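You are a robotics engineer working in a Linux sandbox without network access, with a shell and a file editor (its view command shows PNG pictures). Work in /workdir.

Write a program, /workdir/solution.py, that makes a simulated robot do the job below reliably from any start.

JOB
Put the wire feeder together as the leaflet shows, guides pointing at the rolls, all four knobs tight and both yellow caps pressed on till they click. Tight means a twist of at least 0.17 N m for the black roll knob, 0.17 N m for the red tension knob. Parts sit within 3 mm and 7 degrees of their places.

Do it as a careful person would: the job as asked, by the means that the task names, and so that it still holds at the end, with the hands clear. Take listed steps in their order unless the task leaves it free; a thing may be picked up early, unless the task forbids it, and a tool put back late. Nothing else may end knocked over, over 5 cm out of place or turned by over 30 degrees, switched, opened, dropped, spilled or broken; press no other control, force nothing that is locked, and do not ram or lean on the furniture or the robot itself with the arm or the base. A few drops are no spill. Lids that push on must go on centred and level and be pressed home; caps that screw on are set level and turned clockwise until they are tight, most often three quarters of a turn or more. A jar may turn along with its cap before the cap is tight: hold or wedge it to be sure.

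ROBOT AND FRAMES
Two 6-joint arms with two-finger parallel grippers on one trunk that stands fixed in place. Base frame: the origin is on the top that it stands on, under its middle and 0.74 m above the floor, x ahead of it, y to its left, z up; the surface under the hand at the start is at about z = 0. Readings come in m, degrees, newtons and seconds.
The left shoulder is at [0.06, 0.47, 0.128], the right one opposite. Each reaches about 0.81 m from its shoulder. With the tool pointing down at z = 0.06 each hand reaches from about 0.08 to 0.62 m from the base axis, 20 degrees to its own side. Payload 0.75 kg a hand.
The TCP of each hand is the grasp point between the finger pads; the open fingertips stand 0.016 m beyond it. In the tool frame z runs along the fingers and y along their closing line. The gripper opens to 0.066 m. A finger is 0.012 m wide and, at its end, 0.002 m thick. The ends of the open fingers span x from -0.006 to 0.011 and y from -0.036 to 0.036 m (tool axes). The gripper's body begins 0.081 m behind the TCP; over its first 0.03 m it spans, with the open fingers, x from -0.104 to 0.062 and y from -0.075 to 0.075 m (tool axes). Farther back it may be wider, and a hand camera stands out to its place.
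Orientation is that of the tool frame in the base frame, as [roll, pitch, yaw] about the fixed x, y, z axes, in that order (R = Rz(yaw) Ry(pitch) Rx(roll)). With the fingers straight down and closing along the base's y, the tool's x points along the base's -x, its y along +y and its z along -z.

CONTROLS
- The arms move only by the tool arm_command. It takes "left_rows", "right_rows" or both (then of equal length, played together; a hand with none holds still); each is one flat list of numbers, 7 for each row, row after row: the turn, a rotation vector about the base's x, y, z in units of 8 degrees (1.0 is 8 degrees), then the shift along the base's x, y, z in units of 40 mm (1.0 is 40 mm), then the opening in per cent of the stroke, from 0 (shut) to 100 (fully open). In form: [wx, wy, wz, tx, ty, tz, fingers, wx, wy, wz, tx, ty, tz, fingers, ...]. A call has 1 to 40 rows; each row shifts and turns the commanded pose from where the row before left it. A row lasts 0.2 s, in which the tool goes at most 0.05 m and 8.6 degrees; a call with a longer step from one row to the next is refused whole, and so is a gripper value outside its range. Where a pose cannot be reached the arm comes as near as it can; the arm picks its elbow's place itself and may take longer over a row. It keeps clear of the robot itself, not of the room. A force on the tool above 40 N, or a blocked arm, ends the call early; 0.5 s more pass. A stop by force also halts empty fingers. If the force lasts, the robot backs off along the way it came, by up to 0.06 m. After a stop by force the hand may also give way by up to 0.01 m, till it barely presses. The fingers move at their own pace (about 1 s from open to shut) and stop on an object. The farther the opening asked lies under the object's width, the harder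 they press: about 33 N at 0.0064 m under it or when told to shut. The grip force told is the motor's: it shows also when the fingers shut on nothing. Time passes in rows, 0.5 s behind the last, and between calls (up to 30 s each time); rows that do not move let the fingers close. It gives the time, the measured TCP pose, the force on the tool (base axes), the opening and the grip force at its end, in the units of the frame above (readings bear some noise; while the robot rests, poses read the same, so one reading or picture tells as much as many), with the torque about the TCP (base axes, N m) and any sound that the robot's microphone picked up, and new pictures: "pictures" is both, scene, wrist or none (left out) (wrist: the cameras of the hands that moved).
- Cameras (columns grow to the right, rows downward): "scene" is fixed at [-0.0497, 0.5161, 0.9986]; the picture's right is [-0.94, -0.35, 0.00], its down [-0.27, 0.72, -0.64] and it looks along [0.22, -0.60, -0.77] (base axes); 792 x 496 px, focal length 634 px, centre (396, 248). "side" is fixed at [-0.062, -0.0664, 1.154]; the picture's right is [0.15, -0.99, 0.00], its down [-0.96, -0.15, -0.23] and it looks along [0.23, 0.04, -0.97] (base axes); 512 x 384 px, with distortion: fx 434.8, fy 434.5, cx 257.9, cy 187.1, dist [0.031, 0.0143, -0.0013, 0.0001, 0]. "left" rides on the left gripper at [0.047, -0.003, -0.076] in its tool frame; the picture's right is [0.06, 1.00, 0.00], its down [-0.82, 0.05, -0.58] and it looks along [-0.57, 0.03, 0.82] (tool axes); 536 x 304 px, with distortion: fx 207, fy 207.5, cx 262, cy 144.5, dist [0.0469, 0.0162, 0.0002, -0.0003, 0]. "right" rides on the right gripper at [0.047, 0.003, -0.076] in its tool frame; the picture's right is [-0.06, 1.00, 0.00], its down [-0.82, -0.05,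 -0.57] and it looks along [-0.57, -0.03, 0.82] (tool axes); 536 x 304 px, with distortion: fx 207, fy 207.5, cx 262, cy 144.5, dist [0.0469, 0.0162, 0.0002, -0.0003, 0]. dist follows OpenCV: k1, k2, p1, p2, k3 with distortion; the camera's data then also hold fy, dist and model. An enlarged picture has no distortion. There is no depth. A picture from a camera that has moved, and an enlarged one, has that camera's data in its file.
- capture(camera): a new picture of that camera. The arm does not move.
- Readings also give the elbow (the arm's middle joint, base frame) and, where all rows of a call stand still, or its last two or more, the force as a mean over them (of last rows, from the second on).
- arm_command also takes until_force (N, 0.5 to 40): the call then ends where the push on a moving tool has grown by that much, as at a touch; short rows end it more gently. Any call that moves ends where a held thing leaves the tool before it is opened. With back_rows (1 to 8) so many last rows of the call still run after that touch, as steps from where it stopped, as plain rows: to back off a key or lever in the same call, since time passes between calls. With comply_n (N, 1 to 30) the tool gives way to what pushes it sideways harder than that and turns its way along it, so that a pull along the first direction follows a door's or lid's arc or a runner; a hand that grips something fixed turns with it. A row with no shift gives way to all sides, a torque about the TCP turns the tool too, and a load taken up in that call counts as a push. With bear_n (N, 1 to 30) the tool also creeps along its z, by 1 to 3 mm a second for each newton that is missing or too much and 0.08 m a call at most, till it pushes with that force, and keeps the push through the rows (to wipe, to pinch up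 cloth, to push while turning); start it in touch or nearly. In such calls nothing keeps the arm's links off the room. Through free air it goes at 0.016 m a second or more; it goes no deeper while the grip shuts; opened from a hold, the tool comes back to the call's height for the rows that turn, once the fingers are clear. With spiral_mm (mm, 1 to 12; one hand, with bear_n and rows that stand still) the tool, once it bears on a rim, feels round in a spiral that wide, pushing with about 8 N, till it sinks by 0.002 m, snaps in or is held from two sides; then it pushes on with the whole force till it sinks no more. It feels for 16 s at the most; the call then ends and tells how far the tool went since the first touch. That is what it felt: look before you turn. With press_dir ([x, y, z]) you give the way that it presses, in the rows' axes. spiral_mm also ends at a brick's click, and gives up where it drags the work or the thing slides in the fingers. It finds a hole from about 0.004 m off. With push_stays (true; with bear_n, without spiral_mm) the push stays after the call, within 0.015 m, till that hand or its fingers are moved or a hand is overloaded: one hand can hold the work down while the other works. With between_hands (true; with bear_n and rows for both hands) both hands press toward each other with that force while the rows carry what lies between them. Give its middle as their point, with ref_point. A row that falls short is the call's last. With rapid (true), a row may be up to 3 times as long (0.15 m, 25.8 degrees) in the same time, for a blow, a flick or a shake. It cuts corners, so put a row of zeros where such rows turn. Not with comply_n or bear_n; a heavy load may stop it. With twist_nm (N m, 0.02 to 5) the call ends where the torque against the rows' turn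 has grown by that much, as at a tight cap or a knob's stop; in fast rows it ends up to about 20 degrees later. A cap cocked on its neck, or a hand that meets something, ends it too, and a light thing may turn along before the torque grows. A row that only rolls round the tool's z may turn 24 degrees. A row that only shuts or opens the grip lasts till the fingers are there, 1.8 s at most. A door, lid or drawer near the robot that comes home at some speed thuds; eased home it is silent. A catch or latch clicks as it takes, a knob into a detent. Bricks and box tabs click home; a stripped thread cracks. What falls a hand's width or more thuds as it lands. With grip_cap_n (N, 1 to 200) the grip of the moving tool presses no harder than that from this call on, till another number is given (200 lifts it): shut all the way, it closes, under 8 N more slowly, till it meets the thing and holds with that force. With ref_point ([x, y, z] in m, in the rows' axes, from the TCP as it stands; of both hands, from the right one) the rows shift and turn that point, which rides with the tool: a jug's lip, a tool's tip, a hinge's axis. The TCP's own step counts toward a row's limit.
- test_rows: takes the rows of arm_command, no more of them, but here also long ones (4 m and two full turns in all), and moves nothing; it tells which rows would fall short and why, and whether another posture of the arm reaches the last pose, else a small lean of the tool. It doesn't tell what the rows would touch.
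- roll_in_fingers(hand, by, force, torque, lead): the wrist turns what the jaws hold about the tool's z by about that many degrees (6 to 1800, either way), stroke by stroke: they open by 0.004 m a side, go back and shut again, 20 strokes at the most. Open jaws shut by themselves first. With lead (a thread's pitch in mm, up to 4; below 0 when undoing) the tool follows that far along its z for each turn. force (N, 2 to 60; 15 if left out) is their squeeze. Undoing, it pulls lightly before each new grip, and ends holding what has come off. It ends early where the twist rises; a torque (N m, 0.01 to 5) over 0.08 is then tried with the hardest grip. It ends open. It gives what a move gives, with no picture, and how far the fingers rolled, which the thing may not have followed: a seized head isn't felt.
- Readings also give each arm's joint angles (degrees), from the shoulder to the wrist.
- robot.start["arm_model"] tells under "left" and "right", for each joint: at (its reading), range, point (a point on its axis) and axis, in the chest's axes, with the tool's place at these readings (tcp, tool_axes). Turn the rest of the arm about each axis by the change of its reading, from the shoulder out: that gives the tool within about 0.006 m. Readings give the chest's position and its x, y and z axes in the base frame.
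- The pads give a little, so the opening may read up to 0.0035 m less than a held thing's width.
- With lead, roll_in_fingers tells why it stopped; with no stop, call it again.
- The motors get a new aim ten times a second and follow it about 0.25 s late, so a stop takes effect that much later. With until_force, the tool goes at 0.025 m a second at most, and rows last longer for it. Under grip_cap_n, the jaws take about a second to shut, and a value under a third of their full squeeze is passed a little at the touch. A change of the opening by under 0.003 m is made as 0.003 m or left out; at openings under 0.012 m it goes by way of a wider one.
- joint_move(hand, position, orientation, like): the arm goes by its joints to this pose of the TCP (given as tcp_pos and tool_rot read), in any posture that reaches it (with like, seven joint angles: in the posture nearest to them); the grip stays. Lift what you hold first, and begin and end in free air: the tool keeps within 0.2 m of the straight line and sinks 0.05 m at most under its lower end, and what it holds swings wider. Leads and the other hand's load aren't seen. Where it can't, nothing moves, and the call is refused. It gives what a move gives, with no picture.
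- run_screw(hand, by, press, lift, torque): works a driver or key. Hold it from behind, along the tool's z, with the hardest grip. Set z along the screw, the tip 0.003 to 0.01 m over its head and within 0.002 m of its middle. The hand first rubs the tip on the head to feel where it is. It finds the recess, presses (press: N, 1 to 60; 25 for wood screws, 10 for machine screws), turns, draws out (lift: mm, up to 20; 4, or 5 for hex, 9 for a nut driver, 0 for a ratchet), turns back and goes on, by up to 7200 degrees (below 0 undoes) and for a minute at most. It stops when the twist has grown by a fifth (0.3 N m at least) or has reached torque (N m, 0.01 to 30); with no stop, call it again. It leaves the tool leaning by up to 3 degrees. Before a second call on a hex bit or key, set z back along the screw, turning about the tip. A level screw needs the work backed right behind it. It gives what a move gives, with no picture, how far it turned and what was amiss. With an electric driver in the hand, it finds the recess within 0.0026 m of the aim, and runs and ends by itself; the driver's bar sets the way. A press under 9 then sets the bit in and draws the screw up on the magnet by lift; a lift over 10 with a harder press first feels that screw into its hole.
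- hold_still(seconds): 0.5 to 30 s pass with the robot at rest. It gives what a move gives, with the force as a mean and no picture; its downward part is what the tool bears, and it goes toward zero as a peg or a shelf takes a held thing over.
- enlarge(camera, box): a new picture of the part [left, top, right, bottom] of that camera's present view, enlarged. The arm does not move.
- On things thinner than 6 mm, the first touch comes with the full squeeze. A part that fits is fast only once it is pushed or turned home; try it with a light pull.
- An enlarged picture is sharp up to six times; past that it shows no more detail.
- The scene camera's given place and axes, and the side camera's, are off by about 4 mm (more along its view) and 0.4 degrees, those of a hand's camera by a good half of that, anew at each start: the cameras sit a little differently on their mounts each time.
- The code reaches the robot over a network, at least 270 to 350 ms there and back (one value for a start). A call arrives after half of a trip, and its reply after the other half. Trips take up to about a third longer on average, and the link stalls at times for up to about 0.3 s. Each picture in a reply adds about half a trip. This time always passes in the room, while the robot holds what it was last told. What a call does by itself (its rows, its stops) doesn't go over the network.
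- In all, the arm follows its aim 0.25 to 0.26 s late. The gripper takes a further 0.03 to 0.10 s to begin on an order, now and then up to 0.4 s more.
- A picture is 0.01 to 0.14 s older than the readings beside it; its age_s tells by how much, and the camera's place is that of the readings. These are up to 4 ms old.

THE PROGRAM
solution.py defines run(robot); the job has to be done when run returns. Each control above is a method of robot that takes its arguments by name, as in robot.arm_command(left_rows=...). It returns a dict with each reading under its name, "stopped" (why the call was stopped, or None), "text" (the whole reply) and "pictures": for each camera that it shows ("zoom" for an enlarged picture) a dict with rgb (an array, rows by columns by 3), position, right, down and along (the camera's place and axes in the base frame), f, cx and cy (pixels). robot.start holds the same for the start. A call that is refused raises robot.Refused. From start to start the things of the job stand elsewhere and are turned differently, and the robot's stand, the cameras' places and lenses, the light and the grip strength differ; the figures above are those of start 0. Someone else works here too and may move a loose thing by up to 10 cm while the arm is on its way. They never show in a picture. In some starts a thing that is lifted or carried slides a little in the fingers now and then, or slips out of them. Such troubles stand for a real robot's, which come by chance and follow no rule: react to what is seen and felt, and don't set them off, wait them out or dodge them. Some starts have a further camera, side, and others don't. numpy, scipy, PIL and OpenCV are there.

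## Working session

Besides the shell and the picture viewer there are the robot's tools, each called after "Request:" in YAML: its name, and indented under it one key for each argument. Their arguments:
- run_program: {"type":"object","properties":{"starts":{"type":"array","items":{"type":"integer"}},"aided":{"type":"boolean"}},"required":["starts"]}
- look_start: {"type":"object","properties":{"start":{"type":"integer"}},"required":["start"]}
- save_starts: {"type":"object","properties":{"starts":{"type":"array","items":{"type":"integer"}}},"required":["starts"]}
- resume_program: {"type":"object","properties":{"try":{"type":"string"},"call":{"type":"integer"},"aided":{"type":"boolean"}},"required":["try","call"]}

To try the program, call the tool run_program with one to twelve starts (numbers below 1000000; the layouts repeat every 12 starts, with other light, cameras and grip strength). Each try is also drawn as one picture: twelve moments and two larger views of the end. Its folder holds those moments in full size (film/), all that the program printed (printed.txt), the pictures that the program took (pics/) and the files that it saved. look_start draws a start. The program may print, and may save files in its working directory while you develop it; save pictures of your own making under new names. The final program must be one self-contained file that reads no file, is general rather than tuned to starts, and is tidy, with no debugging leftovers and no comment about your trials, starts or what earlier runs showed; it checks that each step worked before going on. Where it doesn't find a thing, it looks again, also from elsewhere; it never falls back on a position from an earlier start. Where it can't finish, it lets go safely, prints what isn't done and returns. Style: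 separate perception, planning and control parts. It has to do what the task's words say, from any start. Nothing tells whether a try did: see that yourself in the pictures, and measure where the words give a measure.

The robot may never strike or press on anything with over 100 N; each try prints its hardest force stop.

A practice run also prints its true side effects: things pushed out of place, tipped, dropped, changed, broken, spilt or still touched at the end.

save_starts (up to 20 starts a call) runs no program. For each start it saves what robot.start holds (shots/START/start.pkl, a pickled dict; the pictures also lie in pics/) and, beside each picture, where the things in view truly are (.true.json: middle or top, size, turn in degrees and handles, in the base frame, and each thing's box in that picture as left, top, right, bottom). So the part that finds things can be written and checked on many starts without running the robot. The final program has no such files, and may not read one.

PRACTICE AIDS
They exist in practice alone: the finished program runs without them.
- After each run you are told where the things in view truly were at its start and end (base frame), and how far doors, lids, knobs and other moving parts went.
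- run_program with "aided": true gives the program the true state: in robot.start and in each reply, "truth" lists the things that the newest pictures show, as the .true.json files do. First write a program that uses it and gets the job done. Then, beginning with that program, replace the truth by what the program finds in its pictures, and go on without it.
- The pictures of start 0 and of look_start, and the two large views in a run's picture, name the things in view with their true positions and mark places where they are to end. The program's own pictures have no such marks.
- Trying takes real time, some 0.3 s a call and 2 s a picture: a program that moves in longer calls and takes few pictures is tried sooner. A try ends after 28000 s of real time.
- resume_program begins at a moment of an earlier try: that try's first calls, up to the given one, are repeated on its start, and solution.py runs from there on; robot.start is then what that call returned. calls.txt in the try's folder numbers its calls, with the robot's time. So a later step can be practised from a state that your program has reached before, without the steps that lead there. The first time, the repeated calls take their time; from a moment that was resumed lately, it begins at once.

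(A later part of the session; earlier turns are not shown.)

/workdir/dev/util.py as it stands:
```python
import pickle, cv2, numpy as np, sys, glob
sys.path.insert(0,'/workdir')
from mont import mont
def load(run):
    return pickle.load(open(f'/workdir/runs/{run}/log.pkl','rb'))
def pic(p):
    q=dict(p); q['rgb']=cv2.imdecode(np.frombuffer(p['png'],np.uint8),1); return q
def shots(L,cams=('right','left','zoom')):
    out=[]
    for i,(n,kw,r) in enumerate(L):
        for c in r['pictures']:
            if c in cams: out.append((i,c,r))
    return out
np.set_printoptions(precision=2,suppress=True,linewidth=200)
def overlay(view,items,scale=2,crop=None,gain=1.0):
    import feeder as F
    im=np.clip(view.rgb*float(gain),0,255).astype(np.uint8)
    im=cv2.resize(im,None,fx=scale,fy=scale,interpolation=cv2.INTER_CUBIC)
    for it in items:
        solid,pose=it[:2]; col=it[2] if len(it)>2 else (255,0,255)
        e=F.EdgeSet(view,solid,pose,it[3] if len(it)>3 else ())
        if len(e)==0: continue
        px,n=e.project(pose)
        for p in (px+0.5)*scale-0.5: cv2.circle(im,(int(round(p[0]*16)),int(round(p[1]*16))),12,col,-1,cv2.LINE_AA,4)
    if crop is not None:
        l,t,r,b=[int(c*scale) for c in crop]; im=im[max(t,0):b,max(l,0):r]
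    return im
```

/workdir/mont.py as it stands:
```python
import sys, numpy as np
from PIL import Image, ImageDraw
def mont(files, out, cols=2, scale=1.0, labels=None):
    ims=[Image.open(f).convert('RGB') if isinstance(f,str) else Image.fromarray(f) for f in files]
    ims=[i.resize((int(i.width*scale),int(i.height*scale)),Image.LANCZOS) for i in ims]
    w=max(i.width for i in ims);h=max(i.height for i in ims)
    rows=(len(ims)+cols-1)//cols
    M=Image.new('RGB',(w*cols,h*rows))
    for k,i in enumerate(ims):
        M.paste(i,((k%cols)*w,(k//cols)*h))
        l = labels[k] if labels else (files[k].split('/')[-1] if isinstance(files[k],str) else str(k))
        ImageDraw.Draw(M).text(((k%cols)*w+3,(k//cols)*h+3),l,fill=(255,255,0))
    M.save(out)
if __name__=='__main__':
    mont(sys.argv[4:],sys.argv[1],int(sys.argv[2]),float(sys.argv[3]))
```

View /workdir/tmp/m143a.png

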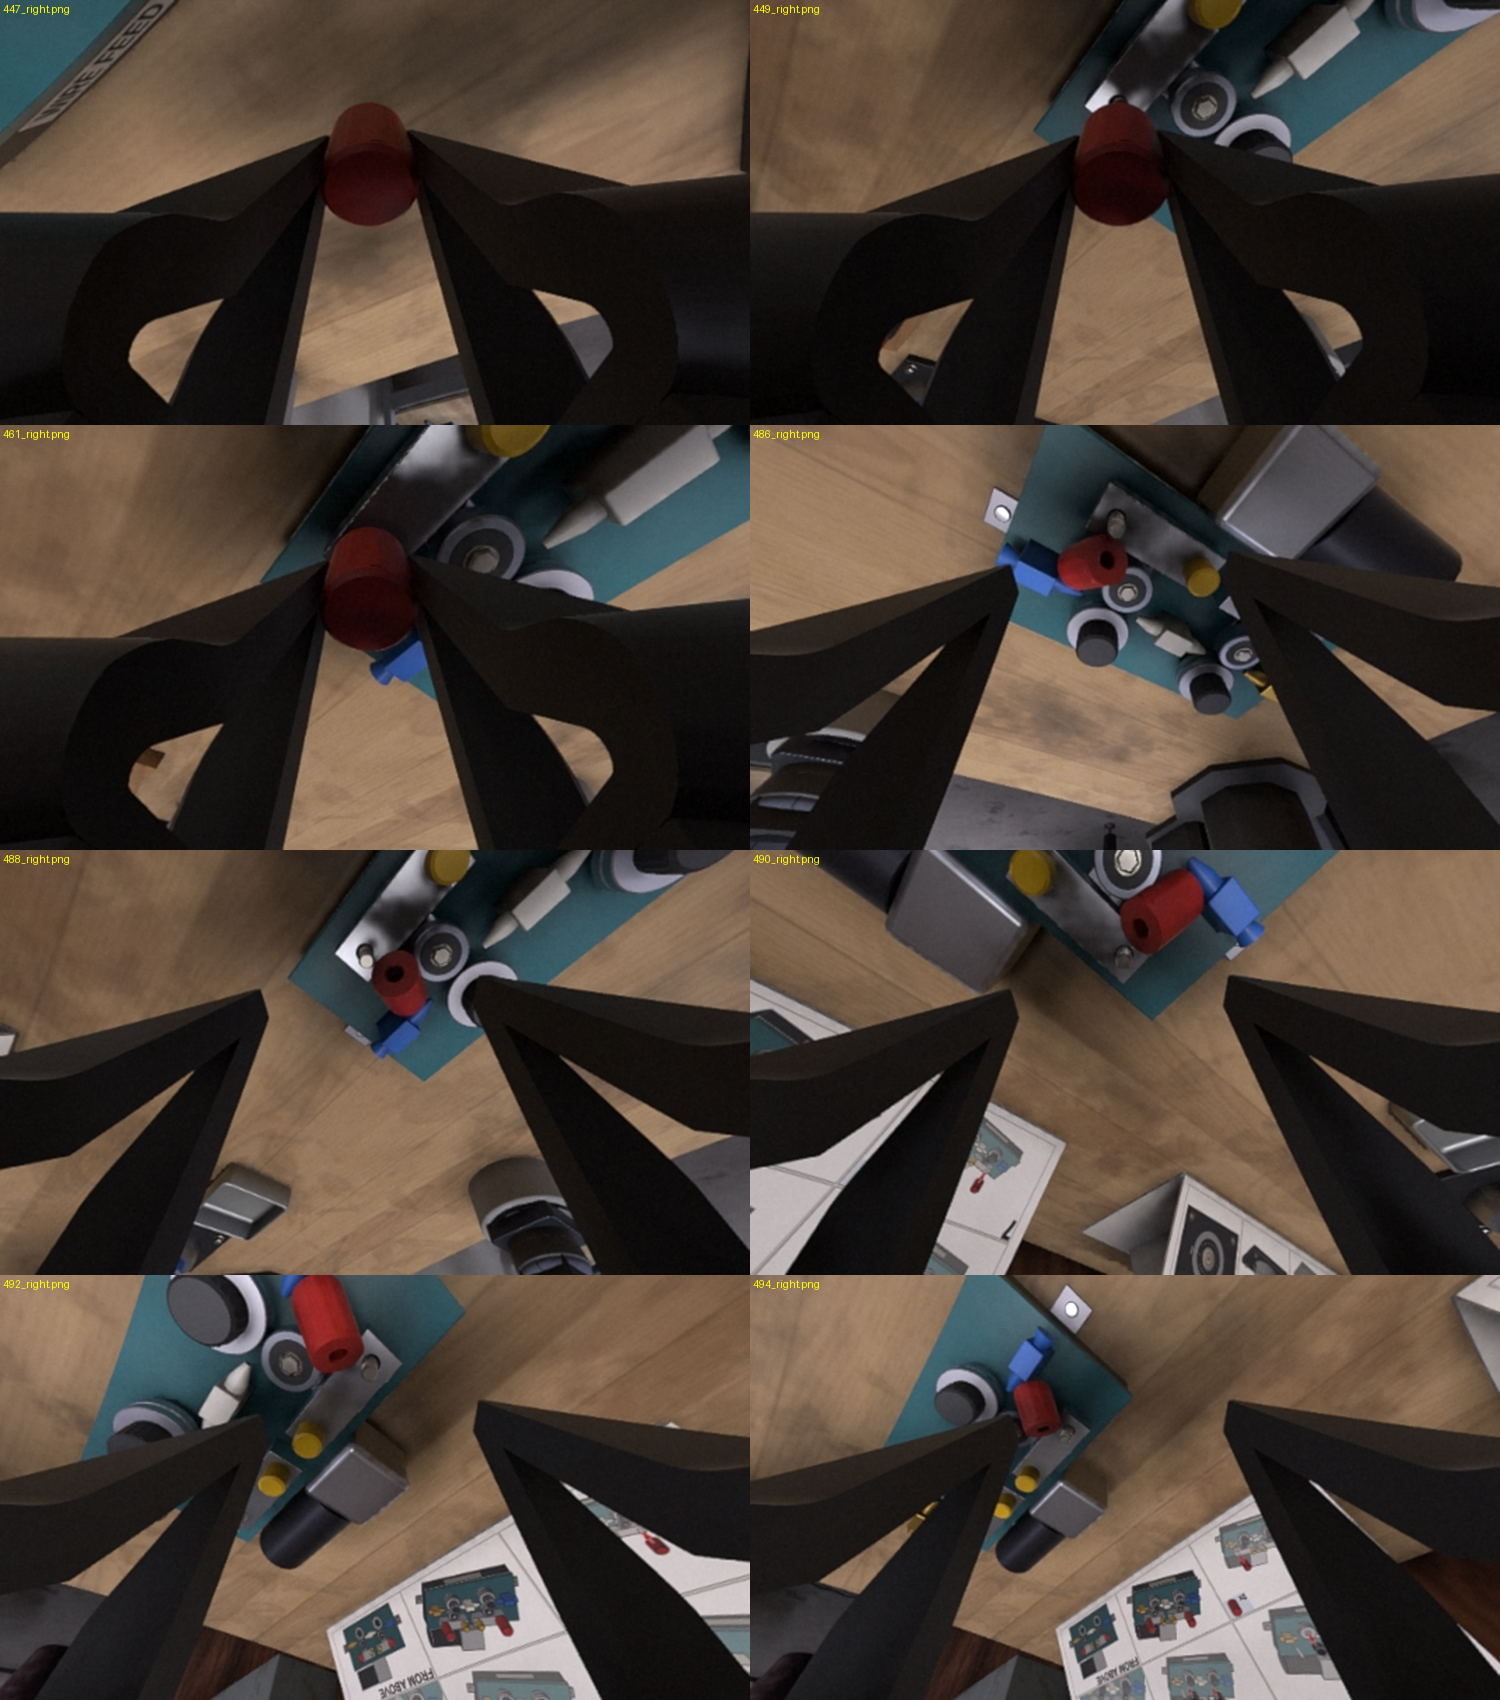

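```bash
cd /workdir; cat > solution.py <<'EOF'
import numpy as np
def run(robot):
    s=robot.start
    for k in s:
        if k.startswith('right') or k in('t','stopped','heard'): print(k,s[k])
    for cam in ('right','side'):
        try: r=robot.capture(camera=cam)
        except robot.Refused: continue
        for t in r.get('truth',[]):
            if 'red' in t['name'] or 'blue' in t['name']: print(cam,{k:v for k,v in t.items() if k in('name','centre','yaw','tilt')})
EOF
```

```text
(no output)
```

Request:
resume_program:
  try: "027_start143"
  call: 412
  aided: true

```text
start 143: the program ran to its end; ended at 818 s after 2 calls; force stops 0; side effects: feeder tension0 is still touched; picture: runs/029_start143/film.png
truly, at the start (base frame, m): blue wire guide middle [0.127, 0.114, 0.015], turned 32.0 degrees; white wire guide middle [0.324, -0.017, 0.015], turned -129.0 degrees; brass wire guide middle [0.291, 0.051, 0.015], turned -115.0 degrees; drive roll middle [0.135, -0.014, 0.007], turned -123.0 degrees; pressure arm middle [0.159, -0.126, 0.012], turned -163.0 degrees; drive roll middle [0.24, 0.123, 0.007], turned -112.0 degrees; pressure arm middle [0.11, -0.345, 0.012], turned -71.0 degrees; black roll knob middle [0.424, -0.144, 0.009], turned 161.0 degrees; red tension knob middle [0.15, -0.237, 0.016], turned -164.0 degrees; yellow pivot cap middle [0.381, -0.339, 0.008], turned 122.0 degrees; black roll knob middle [0.311, 0.112, 0.009], turned -95.0 degrees; red tension knob middle [0.214, -0.42, 0.016], turned 122.0 degrees; yellow pivot cap middle [0.301, -0.439, 0.008], turned -50.0 degrees; brass retaining cap middle [0.31, 0.49, 0.016], turned -90.0 degrees; leaflet middle [0.559, 0.34, 0.133], turned -90.0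 degrees; copper nozzle middle [0.22, 0.49, 0.023], turned -90.0 degrees
truly, at the end (base frame, m): blue wire guide middle [0.27, -0.08, 0.042], turned -90.0 degrees; white wire guide middle [0.27, -0.17, 0.042], turned -90.0 degrees; brass wire guide middle [0.27, -0.262, 0.042], turned 90.0 degrees; drive roll middle [0.25, -0.125, 0.048], turned -180.0 degrees; pressure arm middle [0.299, -0.215, 0.047], turned -90.0 degrees; drive roll middle [0.25, -0.215, 0.048], turned -90.0 degrees; pressure arm middle [0.3, -0.125, 0.047], turned -90.0 degrees; black roll knob middle [0.25, -0.125, 0.064], turned 175.0 degrees; red tension knob middle [0.316, -0.099, 0.076], turned -179.0 degrees; yellow pivot cap middle [0.316, -0.189, 0.061], turned 153.0 degrees; black roll knob middle [0.25, -0.215, 0.064], turned -158.0 degrees; red tension knob middle [0.214, -0.42, 0.016], turned 122.0 degrees; yellow pivot cap middle [0.316, -0.151, 0.061], turned -5.0 degrees; brass retaining cap middle [0.31, 0.49, 0.016], turned -90.0 degrees; copper nozzle middle [0.22, 0.49, 0.023], turned -90.0 degrees; burnt electrode middle [0.335, 0.2, 0.022], turned -90.0 degrees
stopped None
t 816.4
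right_tcp_pos [0.313, -0.0986, 0.0855]
right_tool_rot [-179.9, 2.3, -43.1]
right_ft_force [-0.4, -1.1, 8.3]
right_ft_torque [-0.1, 0.14, 0.01]
right_grip_width 0.0238
right_grip_force 32.8
right_joint angles [54.8, 21.5, 0.0, 88.1, 2.3, 70.1, -83.0]
right_elbow [0.1551, -0.335, 0.3849]
right {'name': 'blue wire guide', 'centre': [0.27, -0.08, 0.042], 'yaw': -90.0, 'tilt': 0}
right {'name': 'red tension knob', 'centre': [0.316, -0.099, 0.076], 'yaw': -179.0, 'tilt': 0}
right {'name': 'red tension knob', 'centre': [0.214, -0.42, 0.016], 'yaw': 122.0, 'tilt': 0}
side {'name': 'blue wire guide', 'centre': [0.27, -0.08, 0.042], 'yaw': -90.0, 'tilt': 0}
side {'name': 'red tension knob', 'centre': [0.316, -0.099, 0.076], 'yaw': -179.0, 'tilt': 0}
side {'name': 'red tension knob', 'centre': [0.214, -0.42, 0.016], 'yaw': 122.0, 'tilt': 0}
```

Request:
resume_program:
  try: "027_start143"
  call: 422
  aided: true

```text
start 143: the program ran to its end; ended at 834 s after 2 calls; force stops 0; side effects: feeder tension0 is still touched; picture: runs/030_start143/film.png
truly, at the start (base frame, m): blue wire guide middle [0.127, 0.114, 0.015], turned 32.0 degrees; white wire guide middle [0.324, -0.017, 0.015], turned -129.0 degrees; brass wire guide middle [0.291, 0.051, 0.015], turned -115.0 degrees; drive roll middle [0.135, -0.014, 0.007], turned -123.0 degrees; pressure arm middle [0.159, -0.126, 0.012], turned -163.0 degrees; drive roll middle [0.24, 0.123, 0.007], turned -112.0 degrees; pressure arm middle [0.11, -0.345, 0.012], turned -71.0 degrees; black roll knob middle [0.424, -0.144, 0.009], turned 161.0 degrees; red tension knob middle [0.15, -0.237, 0.016], turned -164.0 degrees; yellow pivot cap middle [0.381, -0.339, 0.008], turned 122.0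 degrees; black roll knob middle [0.311, 0.112, 0.009], turned -95.0 degrees; red tension knob middle [0.214, -0.42, 0.016], turned 122.0 degrees; yellow pivot cap middle [0.301, -0.439, 0.008], turned -50.0 degrees; brass retaining cap middle [0.31, 0.49, 0.016], turned -90.0 degrees; leaflet middle [0.559, 0.34, 0.133], turned -90.0 degrees; copper nozzle middle [0.22, 0.49, 0.023], turned -90.0 degrees
truly, at the end (base frame, m): blue wire guide middle [0.27, -0.08, 0.042], turned -90.0 degrees; white wire guide middle [0.27, -0.17, 0.042], turned -90.0 degrees; brass wire guide middle [0.27, -0.262, 0.042], turned 90.0 degrees; drive roll middle [0.25, -0.125, 0.048], turned -180.0 degrees; pressure arm middle [0.299, -0.215, 0.047], turned -90.0 degrees; drive roll middle [0.25, -0.215, 0.048], turned -90.0 degrees; pressure arm middle [0.3, -0.125, 0.047], turned -90.0 degrees; black roll knob middle [0.25, -0.125, 0.064], turned 175.0 degrees; red tension knob middle [0.317, -0.098, 0.077], turned -155.0 degrees; yellow pivot cap middle [0.316, -0.189, 0.061], turned 153.0 degrees; black roll knob middle [0.25, -0.215, 0.064], turned -158.0 degrees; red tension knob middle [0.214, -0.42, 0.016], turned 122.0 degrees; yellow pivot cap middle [0.316, -0.151, 0.061], turned -5.0 degrees; brass retaining cap middle [0.31, 0.49, 0.016], turned -90.0 degrees; copper nozzle middle [0.22, 0.49, 0.023], turned -90.0 degrees; leaflet middle [0.613, -0.21, 0.133], turned -89.0 degrees
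stopped stopped in row 6 (right hand): the held thing left the tool; the commanded pose is now the measured one
t 833.1
right_tcp_pos [0.3332, -0.1093, 0.0933]
right_tool_rot [-179.6, 1.6, -54.6]
right_ft_force [2.2, 1.3, 1.0]
right_ft_torque [-0.07, 0.05, 0.01]
right_grip_width 0.0038
right_grip_force 0.0
right_joint angles [52.2, 21.3, 0.0, 86.8, 1.5, 71.1, -73.6]
right_elbow [0.1611, -0.34, 0.3861]
right joints allow a turn about the tool's z of [250.0, -100.0]
right {'name': 'blue wire guide', 'centre': [0.27, -0.08, 0.042], 'yaw': -90.0, 'tilt': 0}
right {'name': 'red tension knob', 'centre': [0.317, -0.098, 0.077], 'yaw': -155.0, 'tilt': 8}
right {'name': 'red tension knob', 'centre': [0.214, -0.42, 0.016], 'yaw': 122.0, 'tilt': 0}
side {'name': 'blue wire guide', 'centre': [0.27, -0.08, 0.042], 'yaw': -90.0, 'tilt': 0}
side {'name': 'red tension knob', 'centre': [0.317, -0.098, 0.077], 'yaw': -155.0, 'tilt': 8}
side {'name': 'red tension knob', 'centre': [0.214, -0.42, 0.016], 'yaw': 122.0, 'tilt': 0}
```

```bash
cd /workdir; grep -n "red tension knob (inlet" runs/028_start143/out.txt | head -3; awk '/===== red tension knob \(inlet/,/===== red tension knob \(outlet/' runs/028_start143/out.txt | head -60; cat runs/029_start143/calls.txt | tail -5
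```

```text
467:===== red tension knob (inlet side) call 390
532:   seated red tension knob (inlet side) | 0.72 239 [ 0.1 -0.9 -0. ] [0.3 0.3 0.4] 1.0 0.82
600:  INSPECT red tension knob (inlet side)
===== red tension knob (inlet side) call 390
   fit 0.83 107 chi2 0.9 [-0.2  0.1  0. ] [0.1 0.1 0.4]
   again red tension knob 0.13 1.0 0.87 0.51 [-0.5  0.7  0. ]
  grasp [ 149.4 -237.2   26. ] lean 0 q [ 68.2 -11.7 135.4   2.2  56.3 -84.6] open 49.0 cost 0.11
   t=814.0 miss [ 0.1 -0.2 -0.1] [-0.7 -0.7  0. ] F [0.2 0.  2.2]
   t=816.2 miss [ 0.  -0.2  0. ] [ 1.6 -0.3  0.1] F [ 0.4 -0.2  2.8]
   width 23.8 32.8
   t=819.7 miss [-0.3  0.1 -0.4] [0.8 1.  1.1] F [-0.6  0.7 -2.6]
   fit 0.77 110 chi2 7.1 [-0.2  0.1  0.1] [0.3 0.1 0.5]
   held 0.52 202 [-0.1  0.3 -0. ] [-0.5 -0.   0.8]
   no fit 0.86 28
   held 0.51 202 [ 0.1 -0.1 -0. ] [ 0.1  0.  -0.3]
   t=826.1 miss [-0.   0.2  0.4] [ 0.5 -0.3 -1.3] F [1.7 2.3 1.2]
   t=827.9 miss [ 0.  -0.2 -0.3] [ 1.  -2.3  2.4] F [1.  1.3 0.9]
   t=829.4 miss [-0.3  0.1 -0.1] [ 0.2 -2.3 -1. ] F [-1.1 -2.9  0.4]
   t=831.3 miss [ 0.1  0.1 -0.3] [ 1.6  3.2 -1.8] F [ 0.7 -0.7 -2.7]
   t=832.9 miss [ 0.1 -0.2  0.3] [-1.6  0.5  2.4] F [3.4 4.4 0.6]
   t=835.0 miss [-0.1  0.   0.2] [-0.8 -0.2 -0.2] F [-1.3 -2.  -0.3]
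   t=835.0 off seat [-0.8 -0.3 17.8] tilt 0.1 F [-1.3 -2.  -0.3]
   t=837.5 off seat [-0.9  0.6  6.7] tilt 0.3 F [-0.3 -0.6  7.8]
   t=837.5 off seat [-0.9  0.6  6.7] tilt 0.3 F [-0.3 -0.6  7.8]
   no fit 0.88 19
   held 0.46 201 [-0.2  0.6 -0. ] [ 0.3  0.1 -0.3]
   t=837.5 off seat [-0.8  0.3  7. ] tilt 0.5 F [-0.3 -0.6  7.8]
   t=842.3 miss [-0.7  0.7 -0.1] [-1.8 -2.5 -4.3] F [-1.4 -1.7 -2. ]
   t=843.7 miss [-0.1  0.2 -0.2] [ 0.2  0.2 -2.2] F [ 0.6  1.3 -2.1]
   t=846.8 miss [0.1 0.1 0.2] [-1.7 -3.1  1.2] F [1.8 2.1 1.8]
   t=848.2 miss [-0.1  0.3  0.2] [-0.  -0.8 -2.7] F [-3.4 -4.2 -1.2]
   t=849.7 miss [-0.3 -0.1 -0.4] [1.8 0.8 1.2] F [-1.7 -3.3  0.3]
   t=855.8 stroke 162 0.01 0.0238 2.1
   t=858.7 miss [ 0.   0.3 -0. ] [ 0.7  1.1 -2.9] F [ 3.4  3.8 -2. ]
   t=864.0 miss [-0.1 -0.   0.4] [-1.5 -1.4 -0.4] F [2.2 3.5 0.5]
   t=865.5 miss [-0.  -0.1  0.1] [-0.3 -1.9 -0.3] F [-2.3 -3.4 -1.6]
   t=867.0 miss [ 0.6 -0.5 -0. ] [2.7 2.2 2.6] F [-3.7 -4.1 -0.9]
   t=873.6 stroke 162 0.03 0.023 2.2
   t=876.5 miss [-0.4  0.  -0.6] [ 1.2 -1.6 -2.9] F [ 4.2  5.1 -1.6]
   t=881.8 miss [ 0.5 -0.4  0.3] [-0.2  1.3  2.4] F [2.6 1.9 0.3]
   t=883.2 miss [ 0.5 -0.2  0.1] [-0.4  0.3  2.1] F [1.  1.6 0.7]
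   t=889.5 stroke 161 0.04 0.0243 4.1
   t=892.3 miss [-0.2  0.2 -0. ] [ 0.4 -0.6 -5.6] F [-1.1 -0.8 -3.3]
   t=897.8 miss [-0.2  0.3  0.2] [-1.6 -1.6 -2.9] F [3.3 4.4 0.8]
   t=899.2 miss [-0.1  0.2  0.2] [-1.2 -1.5 -1.7] F [-1.4 -0.8 -2.9]
   t=900.6 miss [ 0.5 -0.2 -0.3] [1.3 2.3 4.7] F [-1.5 -0.2 -0.6]
   t=906.9 stroke 161 0.02 0.0235 3.3
   t=909.6 miss [-0.4  0.2 -0.2] [ 0.5 -1.9 -2.3] F [-0.9 -1.4 -2.4]
   t=914.8 miss [-0.1 -0.1  0.2] [-1.7 -2.  -2.7] F [1.7 3.8 0.7]
   t=916.2 miss [0.1 0.1 0.3] [-0.  -1.   1.7] F [-3.6 -3.5 -1.3]
   t=922.3 stroke 161 0.07 0.0238 7.5
   t=926.4 miss [-0.3 -0.  -0. ] [ 0.9 -0.4 -4.8] F [ 1.4  2.3 -3. ]
   t=931.6 miss [ 0.1 -0.   0.4] [-1.8 -0.1  0. ] F [1.9 4.1 0.9]
   t=933.1 miss [0.3 0.2 0.1] [ 0.1 -1.1 -0. ] F [-0.8 -1.2 -0.7]
   t=939.4 stroke 161 -0.01 0.024 6.2
   t=943.5 miss [-0.1 -0.2 -0.1] [ 1.6  0.1 -2.1] F [ 0.8  0.1 -2. ]
   t=949.0 miss [-0.1  0.2  0.4] [-2.3 -3.3 -4.3] F [2.6 3.5 0.2]
   t=950.5 miss [ 0.4 -0.2 -0.1] [1.  1.3 4.8] F [-3.8 -3.  -0.6]
   t=951.9 miss [ 0.1 -0.1 -0.1] [1.2 0.8 0.9] F [-1.1 -1.5 -0.1]
   >> None | stopped in row 13 (right hand): the torque grew by the amount asked; the commanded pose is now the measured one
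   t=957.9 stroke 93 -0.06 0.024 -3.6
   t=960.8 miss [-0.7  0.6 -0.1] [-1.2 -0.6 -4.5] F [ 1.4  0.9 -2.6]
   t=964.7 miss [ 0.1 -0.2  0.3] [ 2.1  0.7 -0.2] F [2.  1.9 1.9]
410 813.7 s arm_command
411 816.1 s arm_command
412 816.4 s capture
413 816.9 s capture
414 817.4 s capture
```

Request:
resume_program:
  try: "027_start143"
  call: 421
  aided: true

```text
start 143: the program ran to its end; ended at 832 s after 2 calls; force stops 0; side effects: feeder tension0 is still touched; picture: runs/031_start143/film.png
truly, at the start (base frame, m): blue wire guide middle [0.127, 0.114, 0.015], turned 32.0 degrees; white wire guide middle [0.324, -0.017, 0.015], turned -129.0 degrees; brass wire guide middle [0.291, 0.051, 0.015], turned -115.0 degrees; drive roll middle [0.135, -0.014, 0.007], turned -123.0 degrees; pressure arm middle [0.159, -0.126, 0.012], turned -163.0 degrees; drive roll middle [0.24, 0.123, 0.007], turned -112.0 degrees; pressure arm middle [0.11, -0.345, 0.012], turned -71.0 degrees; black roll knob middle [0.424, -0.144, 0.009], turned 161.0 degrees; red tension knob middle [0.15, -0.237, 0.016], turned -164.0 degrees; yellow pivot cap middle [0.381, -0.339, 0.008], turned 122.0 degrees; black roll knob middle [0.311, 0.112, 0.009], turned -95.0 degrees; red tension knob middle [0.214, -0.42, 0.016], turned 122.0 degrees; yellow pivot cap middle [0.301, -0.439, 0.008], turned -50.0 degrees; brass retaining cap middle [0.31, 0.49, 0.016], turned -90.0 degrees; leaflet middle [0.559, 0.34, 0.133], turned -90.0 degrees; copper nozzle middle [0.22, 0.49, 0.023], turned -90.0 degrees
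truly, at the end (base frame, m): blue wire guide middle [0.27, -0.08, 0.042], turned -90.0 degrees; white wire guide middle [0.27, -0.17, 0.042], turned -90.0 degrees; brass wire guide middle [0.27, -0.262, 0.042], turned 90.0 degrees; drive roll middle [0.25, -0.125, 0.048], turned -180.0 degrees; pressure arm middle [0.299, -0.215, 0.047], turned -90.0 degrees; drive roll middle [0.25, -0.215, 0.048], turned -90.0 degrees; pressure arm middle [0.3, -0.125, 0.047], turned -90.0 degrees; black roll knob middle [0.25, -0.125, 0.064], turned 175.0 degrees; red tension knob middle [0.316, -0.099, 0.076], turned -178.0 degrees; yellow pivot cap middle [0.316, -0.189, 0.061], turned 153.0 degrees; black roll knob middle [0.25, -0.215, 0.064], turned -158.0 degrees; red tension knob middle [0.214, -0.42, 0.016], turned 122.0 degrees; yellow pivot cap middle [0.316, -0.151, 0.061], turned -5.0 degrees; brass retaining cap middle [0.31, 0.49, 0.016], turned -90.0 degrees; copper nozzle middle [0.22, 0.49, 0.023], turned -90.0 degrees; burnt electrode middle [0.335, 0.2, 0.022], turned -90.0 degrees
stopped None
t 831.1
right_tcp_pos [0.3179, -0.0984, 0.0924]
right_tool_rot [-177.9, -0.2, 36.8]
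right_ft_force [-3.1, -4.9, 0.5]
right_mean force [-2.53, -4.18, -0.31]
right_ft_torque [0.15, -0.05, 0.03]
right_grip_width 0.024
right_grip_force 12.2
right_joint angles [54.4, 21.3, 0.0, 86.9, 2.1, 70.9, -163.2]
right_elbow [0.1561, -0.336, 0.3859]
right joints allow a turn about the tool's z of [330.0, -10.0]
right {'name': 'blue wire guide', 'centre': [0.27, -0.08, 0.042], 'yaw': -90.0, 'tilt': 0}
right {'name': 'red tension knob', 'centre': [0.316, -0.099, 0.076], 'yaw': -178.0, 'tilt': 0}
right {'name': 'red tension knob', 'centre': [0.214, -0.42, 0.016], 'yaw': 122.0, 'tilt': 0}
side {'name': 'blue wire guide', 'centre': [0.27, -0.08, 0.042], 'yaw': -90.0, 'tilt': 0}
side {'name': 'red tension knob', 'centre': [0.316, -0.099, 0.076], 'yaw': -178.0, 'tilt': 0}
side {'name': 'red tension knob', 'centre': [0.214, -0.42, 0.016], 'yaw': 122.0, 'tilt': 0}
```

Request:
resume_program:
  try: "027_start143"
  call: 420
  aided: true

```text
start 143: the program ran to its end; ended at 830 s after 2 calls; force stops 0; side effects: none; picture: runs/032_start143/film.png
truly, at the start (base frame, m): blue wire guide middle [0.127, 0.114, 0.015], turned 32.0 degrees; white wire guide middle [0.324, -0.017, 0.015], turned -129.0 degrees; brass wire guide middle [0.291, 0.051, 0.015], turned -115.0 degrees; drive roll middle [0.135, -0.014, 0.007], turned -123.0 degrees; pressure arm middle [0.159, -0.126, 0.012], turned -163.0 degrees; drive roll middle [0.24, 0.123, 0.007], turned -112.0 degrees; pressure arm middle [0.11, -0.345, 0.012], turned -71.0 degrees; black roll knob middle [0.424, -0.144, 0.009], turned 161.0 degrees; red tension knob middle [0.15, -0.237, 0.016], turned -164.0 degrees; yellow pivot cap middle [0.381, -0.339, 0.008], turned 122.0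 degrees; black roll knob middle [0.311, 0.112, 0.009], turned -95.0 degrees; red tension knob middle [0.214, -0.42, 0.016], turned 122.0 degrees; yellow pivot cap middle [0.301, -0.439, 0.008], turned -50.0 degrees; brass retaining cap middle [0.31, 0.49, 0.016], turned -90.0 degrees; leaflet middle [0.559, 0.34, 0.133], turned -90.0 degrees; copper nozzle middle [0.22, 0.49, 0.023], turned -90.0 degrees
truly, at the end (base frame, m): blue wire guide middle [0.27, -0.08, 0.042], turned -90.0 degrees; white wire guide middle [0.27, -0.17, 0.042], turned -90.0 degrees; brass wire guide middle [0.27, -0.262, 0.042], turned 90.0 degrees; drive roll middle [0.25, -0.125, 0.048], turned -180.0 degrees; pressure arm middle [0.299, -0.215, 0.047], turned -90.0 degrees; drive roll middle [0.25, -0.215, 0.048], turned -90.0 degrees; pressure arm middle [0.3, -0.125, 0.047], turned -90.0 degrees; black roll knob middle [0.25, -0.125, 0.064], turned 175.0 degrees; red tension knob middle [0.316, -0.099, 0.076], turned -179.0 degrees; yellow pivot cap middle [0.316, -0.189, 0.061], turned 153.0 degrees; black roll knob middle [0.25, -0.215, 0.064], turned -158.0 degrees; red tension knob middle [0.214, -0.42, 0.016], turned 122.0 degrees; yellow pivot cap middle [0.316, -0.151, 0.061], turned -5.0 degrees; brass retaining cap middle [0.31, 0.49, 0.016], turned -90.0 degrees; copper nozzle middle [0.22, 0.49, 0.023], turned -90.0 degrees; burnt electrode middle [0.335, 0.2, 0.022], turned -90.0 degrees
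stopped None
t 828.9
right_tcp_pos [0.3163, -0.0992, 0.091]
right_tool_rot [-177.8, 0.0, 36.9]
right_ft_force [-2.1, -4.7, -0.5]
right_ft_torque [-0.08, 0.05, 0.02]
right_grip_width 0.0448
right_grip_force 0.0
right_joint angles [54.4, 21.2, 0.0, 87.3, 2.2, 70.8, -163.2]
right_elbow [0.1551, -0.336, 0.3861]
right joints allow a turn about the tool's z of [330.0, -10.0]
right {'name': 'blue wire guide', 'centre': [0.27, -0.08, 0.042], 'yaw': -90.0, 'tilt': 0}
right {'name': 'red tension knob', 'centre': [0.316, -0.099, 0.076], 'yaw': -179.0, 'tilt': 0}
right {'name': 'red tension knob', 'centre': [0.214, -0.42, 0.016], 'yaw': 122.0, 'tilt': 0}
side {'name': 'blue wire guide', 'centre': [0.27, -0.08, 0.042], 'yaw': -90.0, 'tilt': 0}
side {'name': 'red tension knob', 'centre': [0.316, -0.099, 0.076], 'yaw': -179.0, 'tilt': 0}
side {'name': 'red tension knob', 'centre': [0.214, -0.42, 0.016], 'yaw': 122.0, 'tilt': 0}
```

```bash
cd /workdir; cat > tmp/stub_stroke.py <<'EOF'
import numpy as np
from scipy.spatial.transform import Rotation as R
def show(tag,r):
    print(tag,r['t'],r['right_tcp_pos'],r['right_tool_rot'],r['right_ft_force'],r['right_ft_torque'],r['right_grip_width'],r['right_joint angles'],r['stopped'],r.get('heard'))
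def run(robot):
    s=robot.start; show('start',s)
    ax=R.from_euler('xyz',s['right_tool_rot'],degrees=True).as_matrix()[:,2]
    row=[*(ax*325/15/8),0,0,0,0]
    r=robot.arm_command(right_rows=row*ROWS,**OPT); show('stroke',r); print(r['text'][:600])
    r=robot.capture(camera='right')
    for t in r.get('truth',[]):
        if 'red' in t['name']: print({k:v for k,v in t.items() if k in('name','centre','yaw','tilt')})
EOF
(cat tmp/stub_stroke.py; echo "ROWS=15; OPT=dict(twist_nm=0.15,bear_n=4)") > solution.py
cd dev; cat > s1.py <<'EOF'
from util import *
import glob
rows=[]
for d in sorted(glob.glob('/workdir/runs/02[4-8]_*/log.pkl')+glob.glob('/workdir/runs/02[12]_*/log.pkl')):
    L=load(d.split('/')[-2])
    for i,(n,kw,r) in enumerate(L):
        if 'twist_nm' in kw and 'refused' not in r:
            p=L[i-1][2]
            dd=(np.array(r['right_tcp_pos'])-p['right_tcp_pos'])*1e3
            rows.append((d.split('/')[-2],i,'bear_n' in kw,dd,r['right_joint angles'][6],r['right_grip_width'],(r['stopped'] or '')[30:60]))
print(len(rows))
for b in (True,False):
    a=np.array([x[3] for x in rows if x[2]==b]); print(b,len(a),a.mean(0),a.std(0),np.sort(np.hypot(a[:,0],a[:,1]))[-12:])
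for x in sorted(rows,key=lambda x:-np.hypot(*x[3][:2]))[:15]: print(x)
EOF
python3 s1.py
```

```text
988
True 277 [-0.31 -0.41 -2.53] [1.69 1.75 1.07] [ 3.94  4.04  4.18  4.19  4.44  4.52  4.52  4.61  9.45 17.59 17.86 17.9 ]
False 711 [-0.63  0.25 -1.07] [1.63 2.06 1.25] [ 7.89  9.44 10.43 10.57 10.65 10.7  11.88 12.1  13.29 15.6  16.18 20.25]
('025_start113', 642, False, array([ 11.6, -16.6,   0. ]), -78.4, 0.0052, ' the torque grew by the amount')
('022_start113', 301, True, array([ 10.5, -14.5,  -0.3]), -68.0, 0.006, ' the torque grew by the amount')
('022_start108', 488, True, array([ 14.3, -10.7,  -1.1]), -94.2, 0.0006, ' the held thing left the tool;')
('022_start113', 176, True, array([ 14.4, -10.1,  -2.2]), -78.2, 0.004, ' the torque grew by the amount')
('022_start113', 360, False, array([  3.5, -15.8,  -0.3]), -41.5, 0.0, ' the torque grew by the amount')
('021_start113', 236, False, array([  9.2, -12.6,  -0.3]), -63.4, 0.0112, ' the torque grew by the amount')
('028_start146', 369, False, array([ 9.4, -9.4, -1. ]), -76.2, 0.0173, ' the torque grew by the amount')
('022_start108', 731, False, array([-3.1, 11.7,  3.1]), 124.0, 0.019, ': the torque grew by the amoun')
('025_start131', 651, False, array([-9.3,  7.4,  0.3]), 83.7, 0.0207, ': the torque grew by the amoun')
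('022_start113', 233, False, array([-0.2, 10.7,  5.9]), 161.2, 0.0172, '')
('022_start113', 542, False, array([-9.7,  4.4, -0.1]), 94.3, 0.0212, ': the torque grew by the amoun')
('022_start113', 715, False, array([-1.9, 10.4,  1. ]), 132.3, 0.02, ': the torque grew by the amoun')
('028_start152', 510, False, array([-10.1,   2.6,  -1.7]), 98.6, 0.021, ': the torque grew by the amoun')
('024_start138', 438, True, array([ 1.7, -9.3, -0.3]), -67.1, 0.0216, ' the torque grew by the amount')
('021_start113', 341, False, array([-3.9,  8.6,  7.5]), 160.1, 0.0, ': the held thing left the tool')
```

Request:
resume_program:
  try: "027_start143"
  call: 421
  aided: true

```text
start 143: the program ran to its end; ended at 836 s after 2 calls; force stops 0; side effects: feeder tension0 is still touched; picture: runs/033_start143/film.png
truly, at the start (base frame, m): blue wire guide middle [0.127, 0.114, 0.015], turned 32.0 degrees; white wire guide middle [0.324, -0.017, 0.015], turned -129.0 degrees; brass wire guide middle [0.291, 0.051, 0.015], turned -115.0 degrees; drive roll middle [0.135, -0.014, 0.007], turned -123.0 degrees; pressure arm middle [0.159, -0.126, 0.012], turned -163.0 degrees; drive roll middle [0.24, 0.123, 0.007], turned -112.0 degrees; pressure arm middle [0.11, -0.345, 0.012], turned -71.0 degrees; black roll knob middle [0.424, -0.144, 0.009], turned 161.0 degrees; red tension knob middle [0.15, -0.237, 0.016], turned -164.0 degrees; yellow pivot cap middle [0.381, -0.339, 0.008], turned 122.0 degrees; black roll knob middle [0.311, 0.112, 0.009], turned -95.0 degrees; red tension knob middle [0.214, -0.42, 0.016], turned 122.0 degrees; yellow pivot cap middle [0.301, -0.439, 0.008], turned -50.0 degrees; brass retaining cap middle [0.31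, 0.49, 0.016], turned -90.0 degrees; leaflet middle [0.559, 0.34, 0.133], turned -90.0 degrees; copper nozzle middle [0.22, 0.49, 0.023], turned -90.0 degrees
truly, at the end (base frame, m): blue wire guide middle [0.27, -0.08, 0.042], turned -90.0 degrees; white wire guide middle [0.27, -0.17, 0.042], turned -90.0 degrees; brass wire guide middle [0.27, -0.262, 0.042], turned 90.0 degrees; drive roll middle [0.25, -0.125, 0.048], turned -180.0 degrees; pressure arm middle [0.299, -0.215, 0.047], turned -90.0 degrees; drive roll middle [0.25, -0.215, 0.048], turned -90.0 degrees; pressure arm middle [0.3, -0.125, 0.047], turned -90.0 degrees; black roll knob middle [0.25, -0.125, 0.064], turned 175.0 degrees; red tension knob middle [0.316, -0.099, 0.075], turned -131.0 degrees; yellow pivot cap middle [0.316, -0.189, 0.061], turned 153.0 degrees; black roll knob middle [0.25, -0.215, 0.064], turned -158.0 degrees; red tension knob middle [0.214, -0.42, 0.016], turned 122.0 degrees; yellow pivot cap middle [0.316, -0.151, 0.061], turned -5.0 degrees; brass retaining cap middle [0.31, 0.49, 0.016], turned -90.0 degrees; copper nozzle middle [0.22, 0.49, 0.023], turned -90.0 degrees; burnt electrode middle [0.335, 0.2, 0.022], turned -90.0 degrees
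start 831.1 [0.3179, -0.0984, 0.0924] [-177.9, -0.2, 36.8] [-3.1, -4.9, 0.5] [0.15, -0.05, 0.03] 0.024 [54.4, 21.3, 0.0, 86.9, 2.1, 70.9, -163.2] None None
stroke 835.3 [0.3171, -0.0945, 0.0876] [-177.4, -1.2, 72.4] [2.0, 2.3, 6.5] [-0.13, 0.1, 0.0] 0.023 [54.4, 22.4, 0.0, 86.3, 3.0, 71.0, 161.0] None None
t: 835.3
left_tcp_pos: [0.2986, 0.4724, 0.2838]
left_tool_rot: [-180.0, 0.5, -179.7]
left_ft_force: [0.1, -0.2, 0.4]
left_ft_torque: [-0.01, -0.02, -0.03]
left_grip_width: 0.0659
left_grip_force: 0.0
left_joint angles: [-0.5, -22.2, 0.0, 101.6, 0.0, 100.1, -0.3]
left_elbow: [0.0019, 0.4689, 0.428]
right_tcp_pos: [0.3171, -0.0945, 0.0876]
right_tool_rot: [-177.4, -1.2, 72.4]
right_ft_force: [2.0, 2.3, 6.5]
right_ft_torque: [-0.13, 0.1, 0.0]
right_grip_width: 0.023
right_grip_force: 14.3
right_joint angles: [54.4, 22.4, 0.0, 86.3, 3.0, 71.0, 161.0]
right_elbow: [0.159, -0.3319, 0.3828]
right joi
{'name': 'red tension knob', 'centre': [0.316, -0.099, 0.075], 'yaw': -131.0, 'tilt': 0}
{'name': 'red tension knob', 'centre': [0.214, -0.42, 0.016], 'yaw': 122.0, 'tilt': 0}
```

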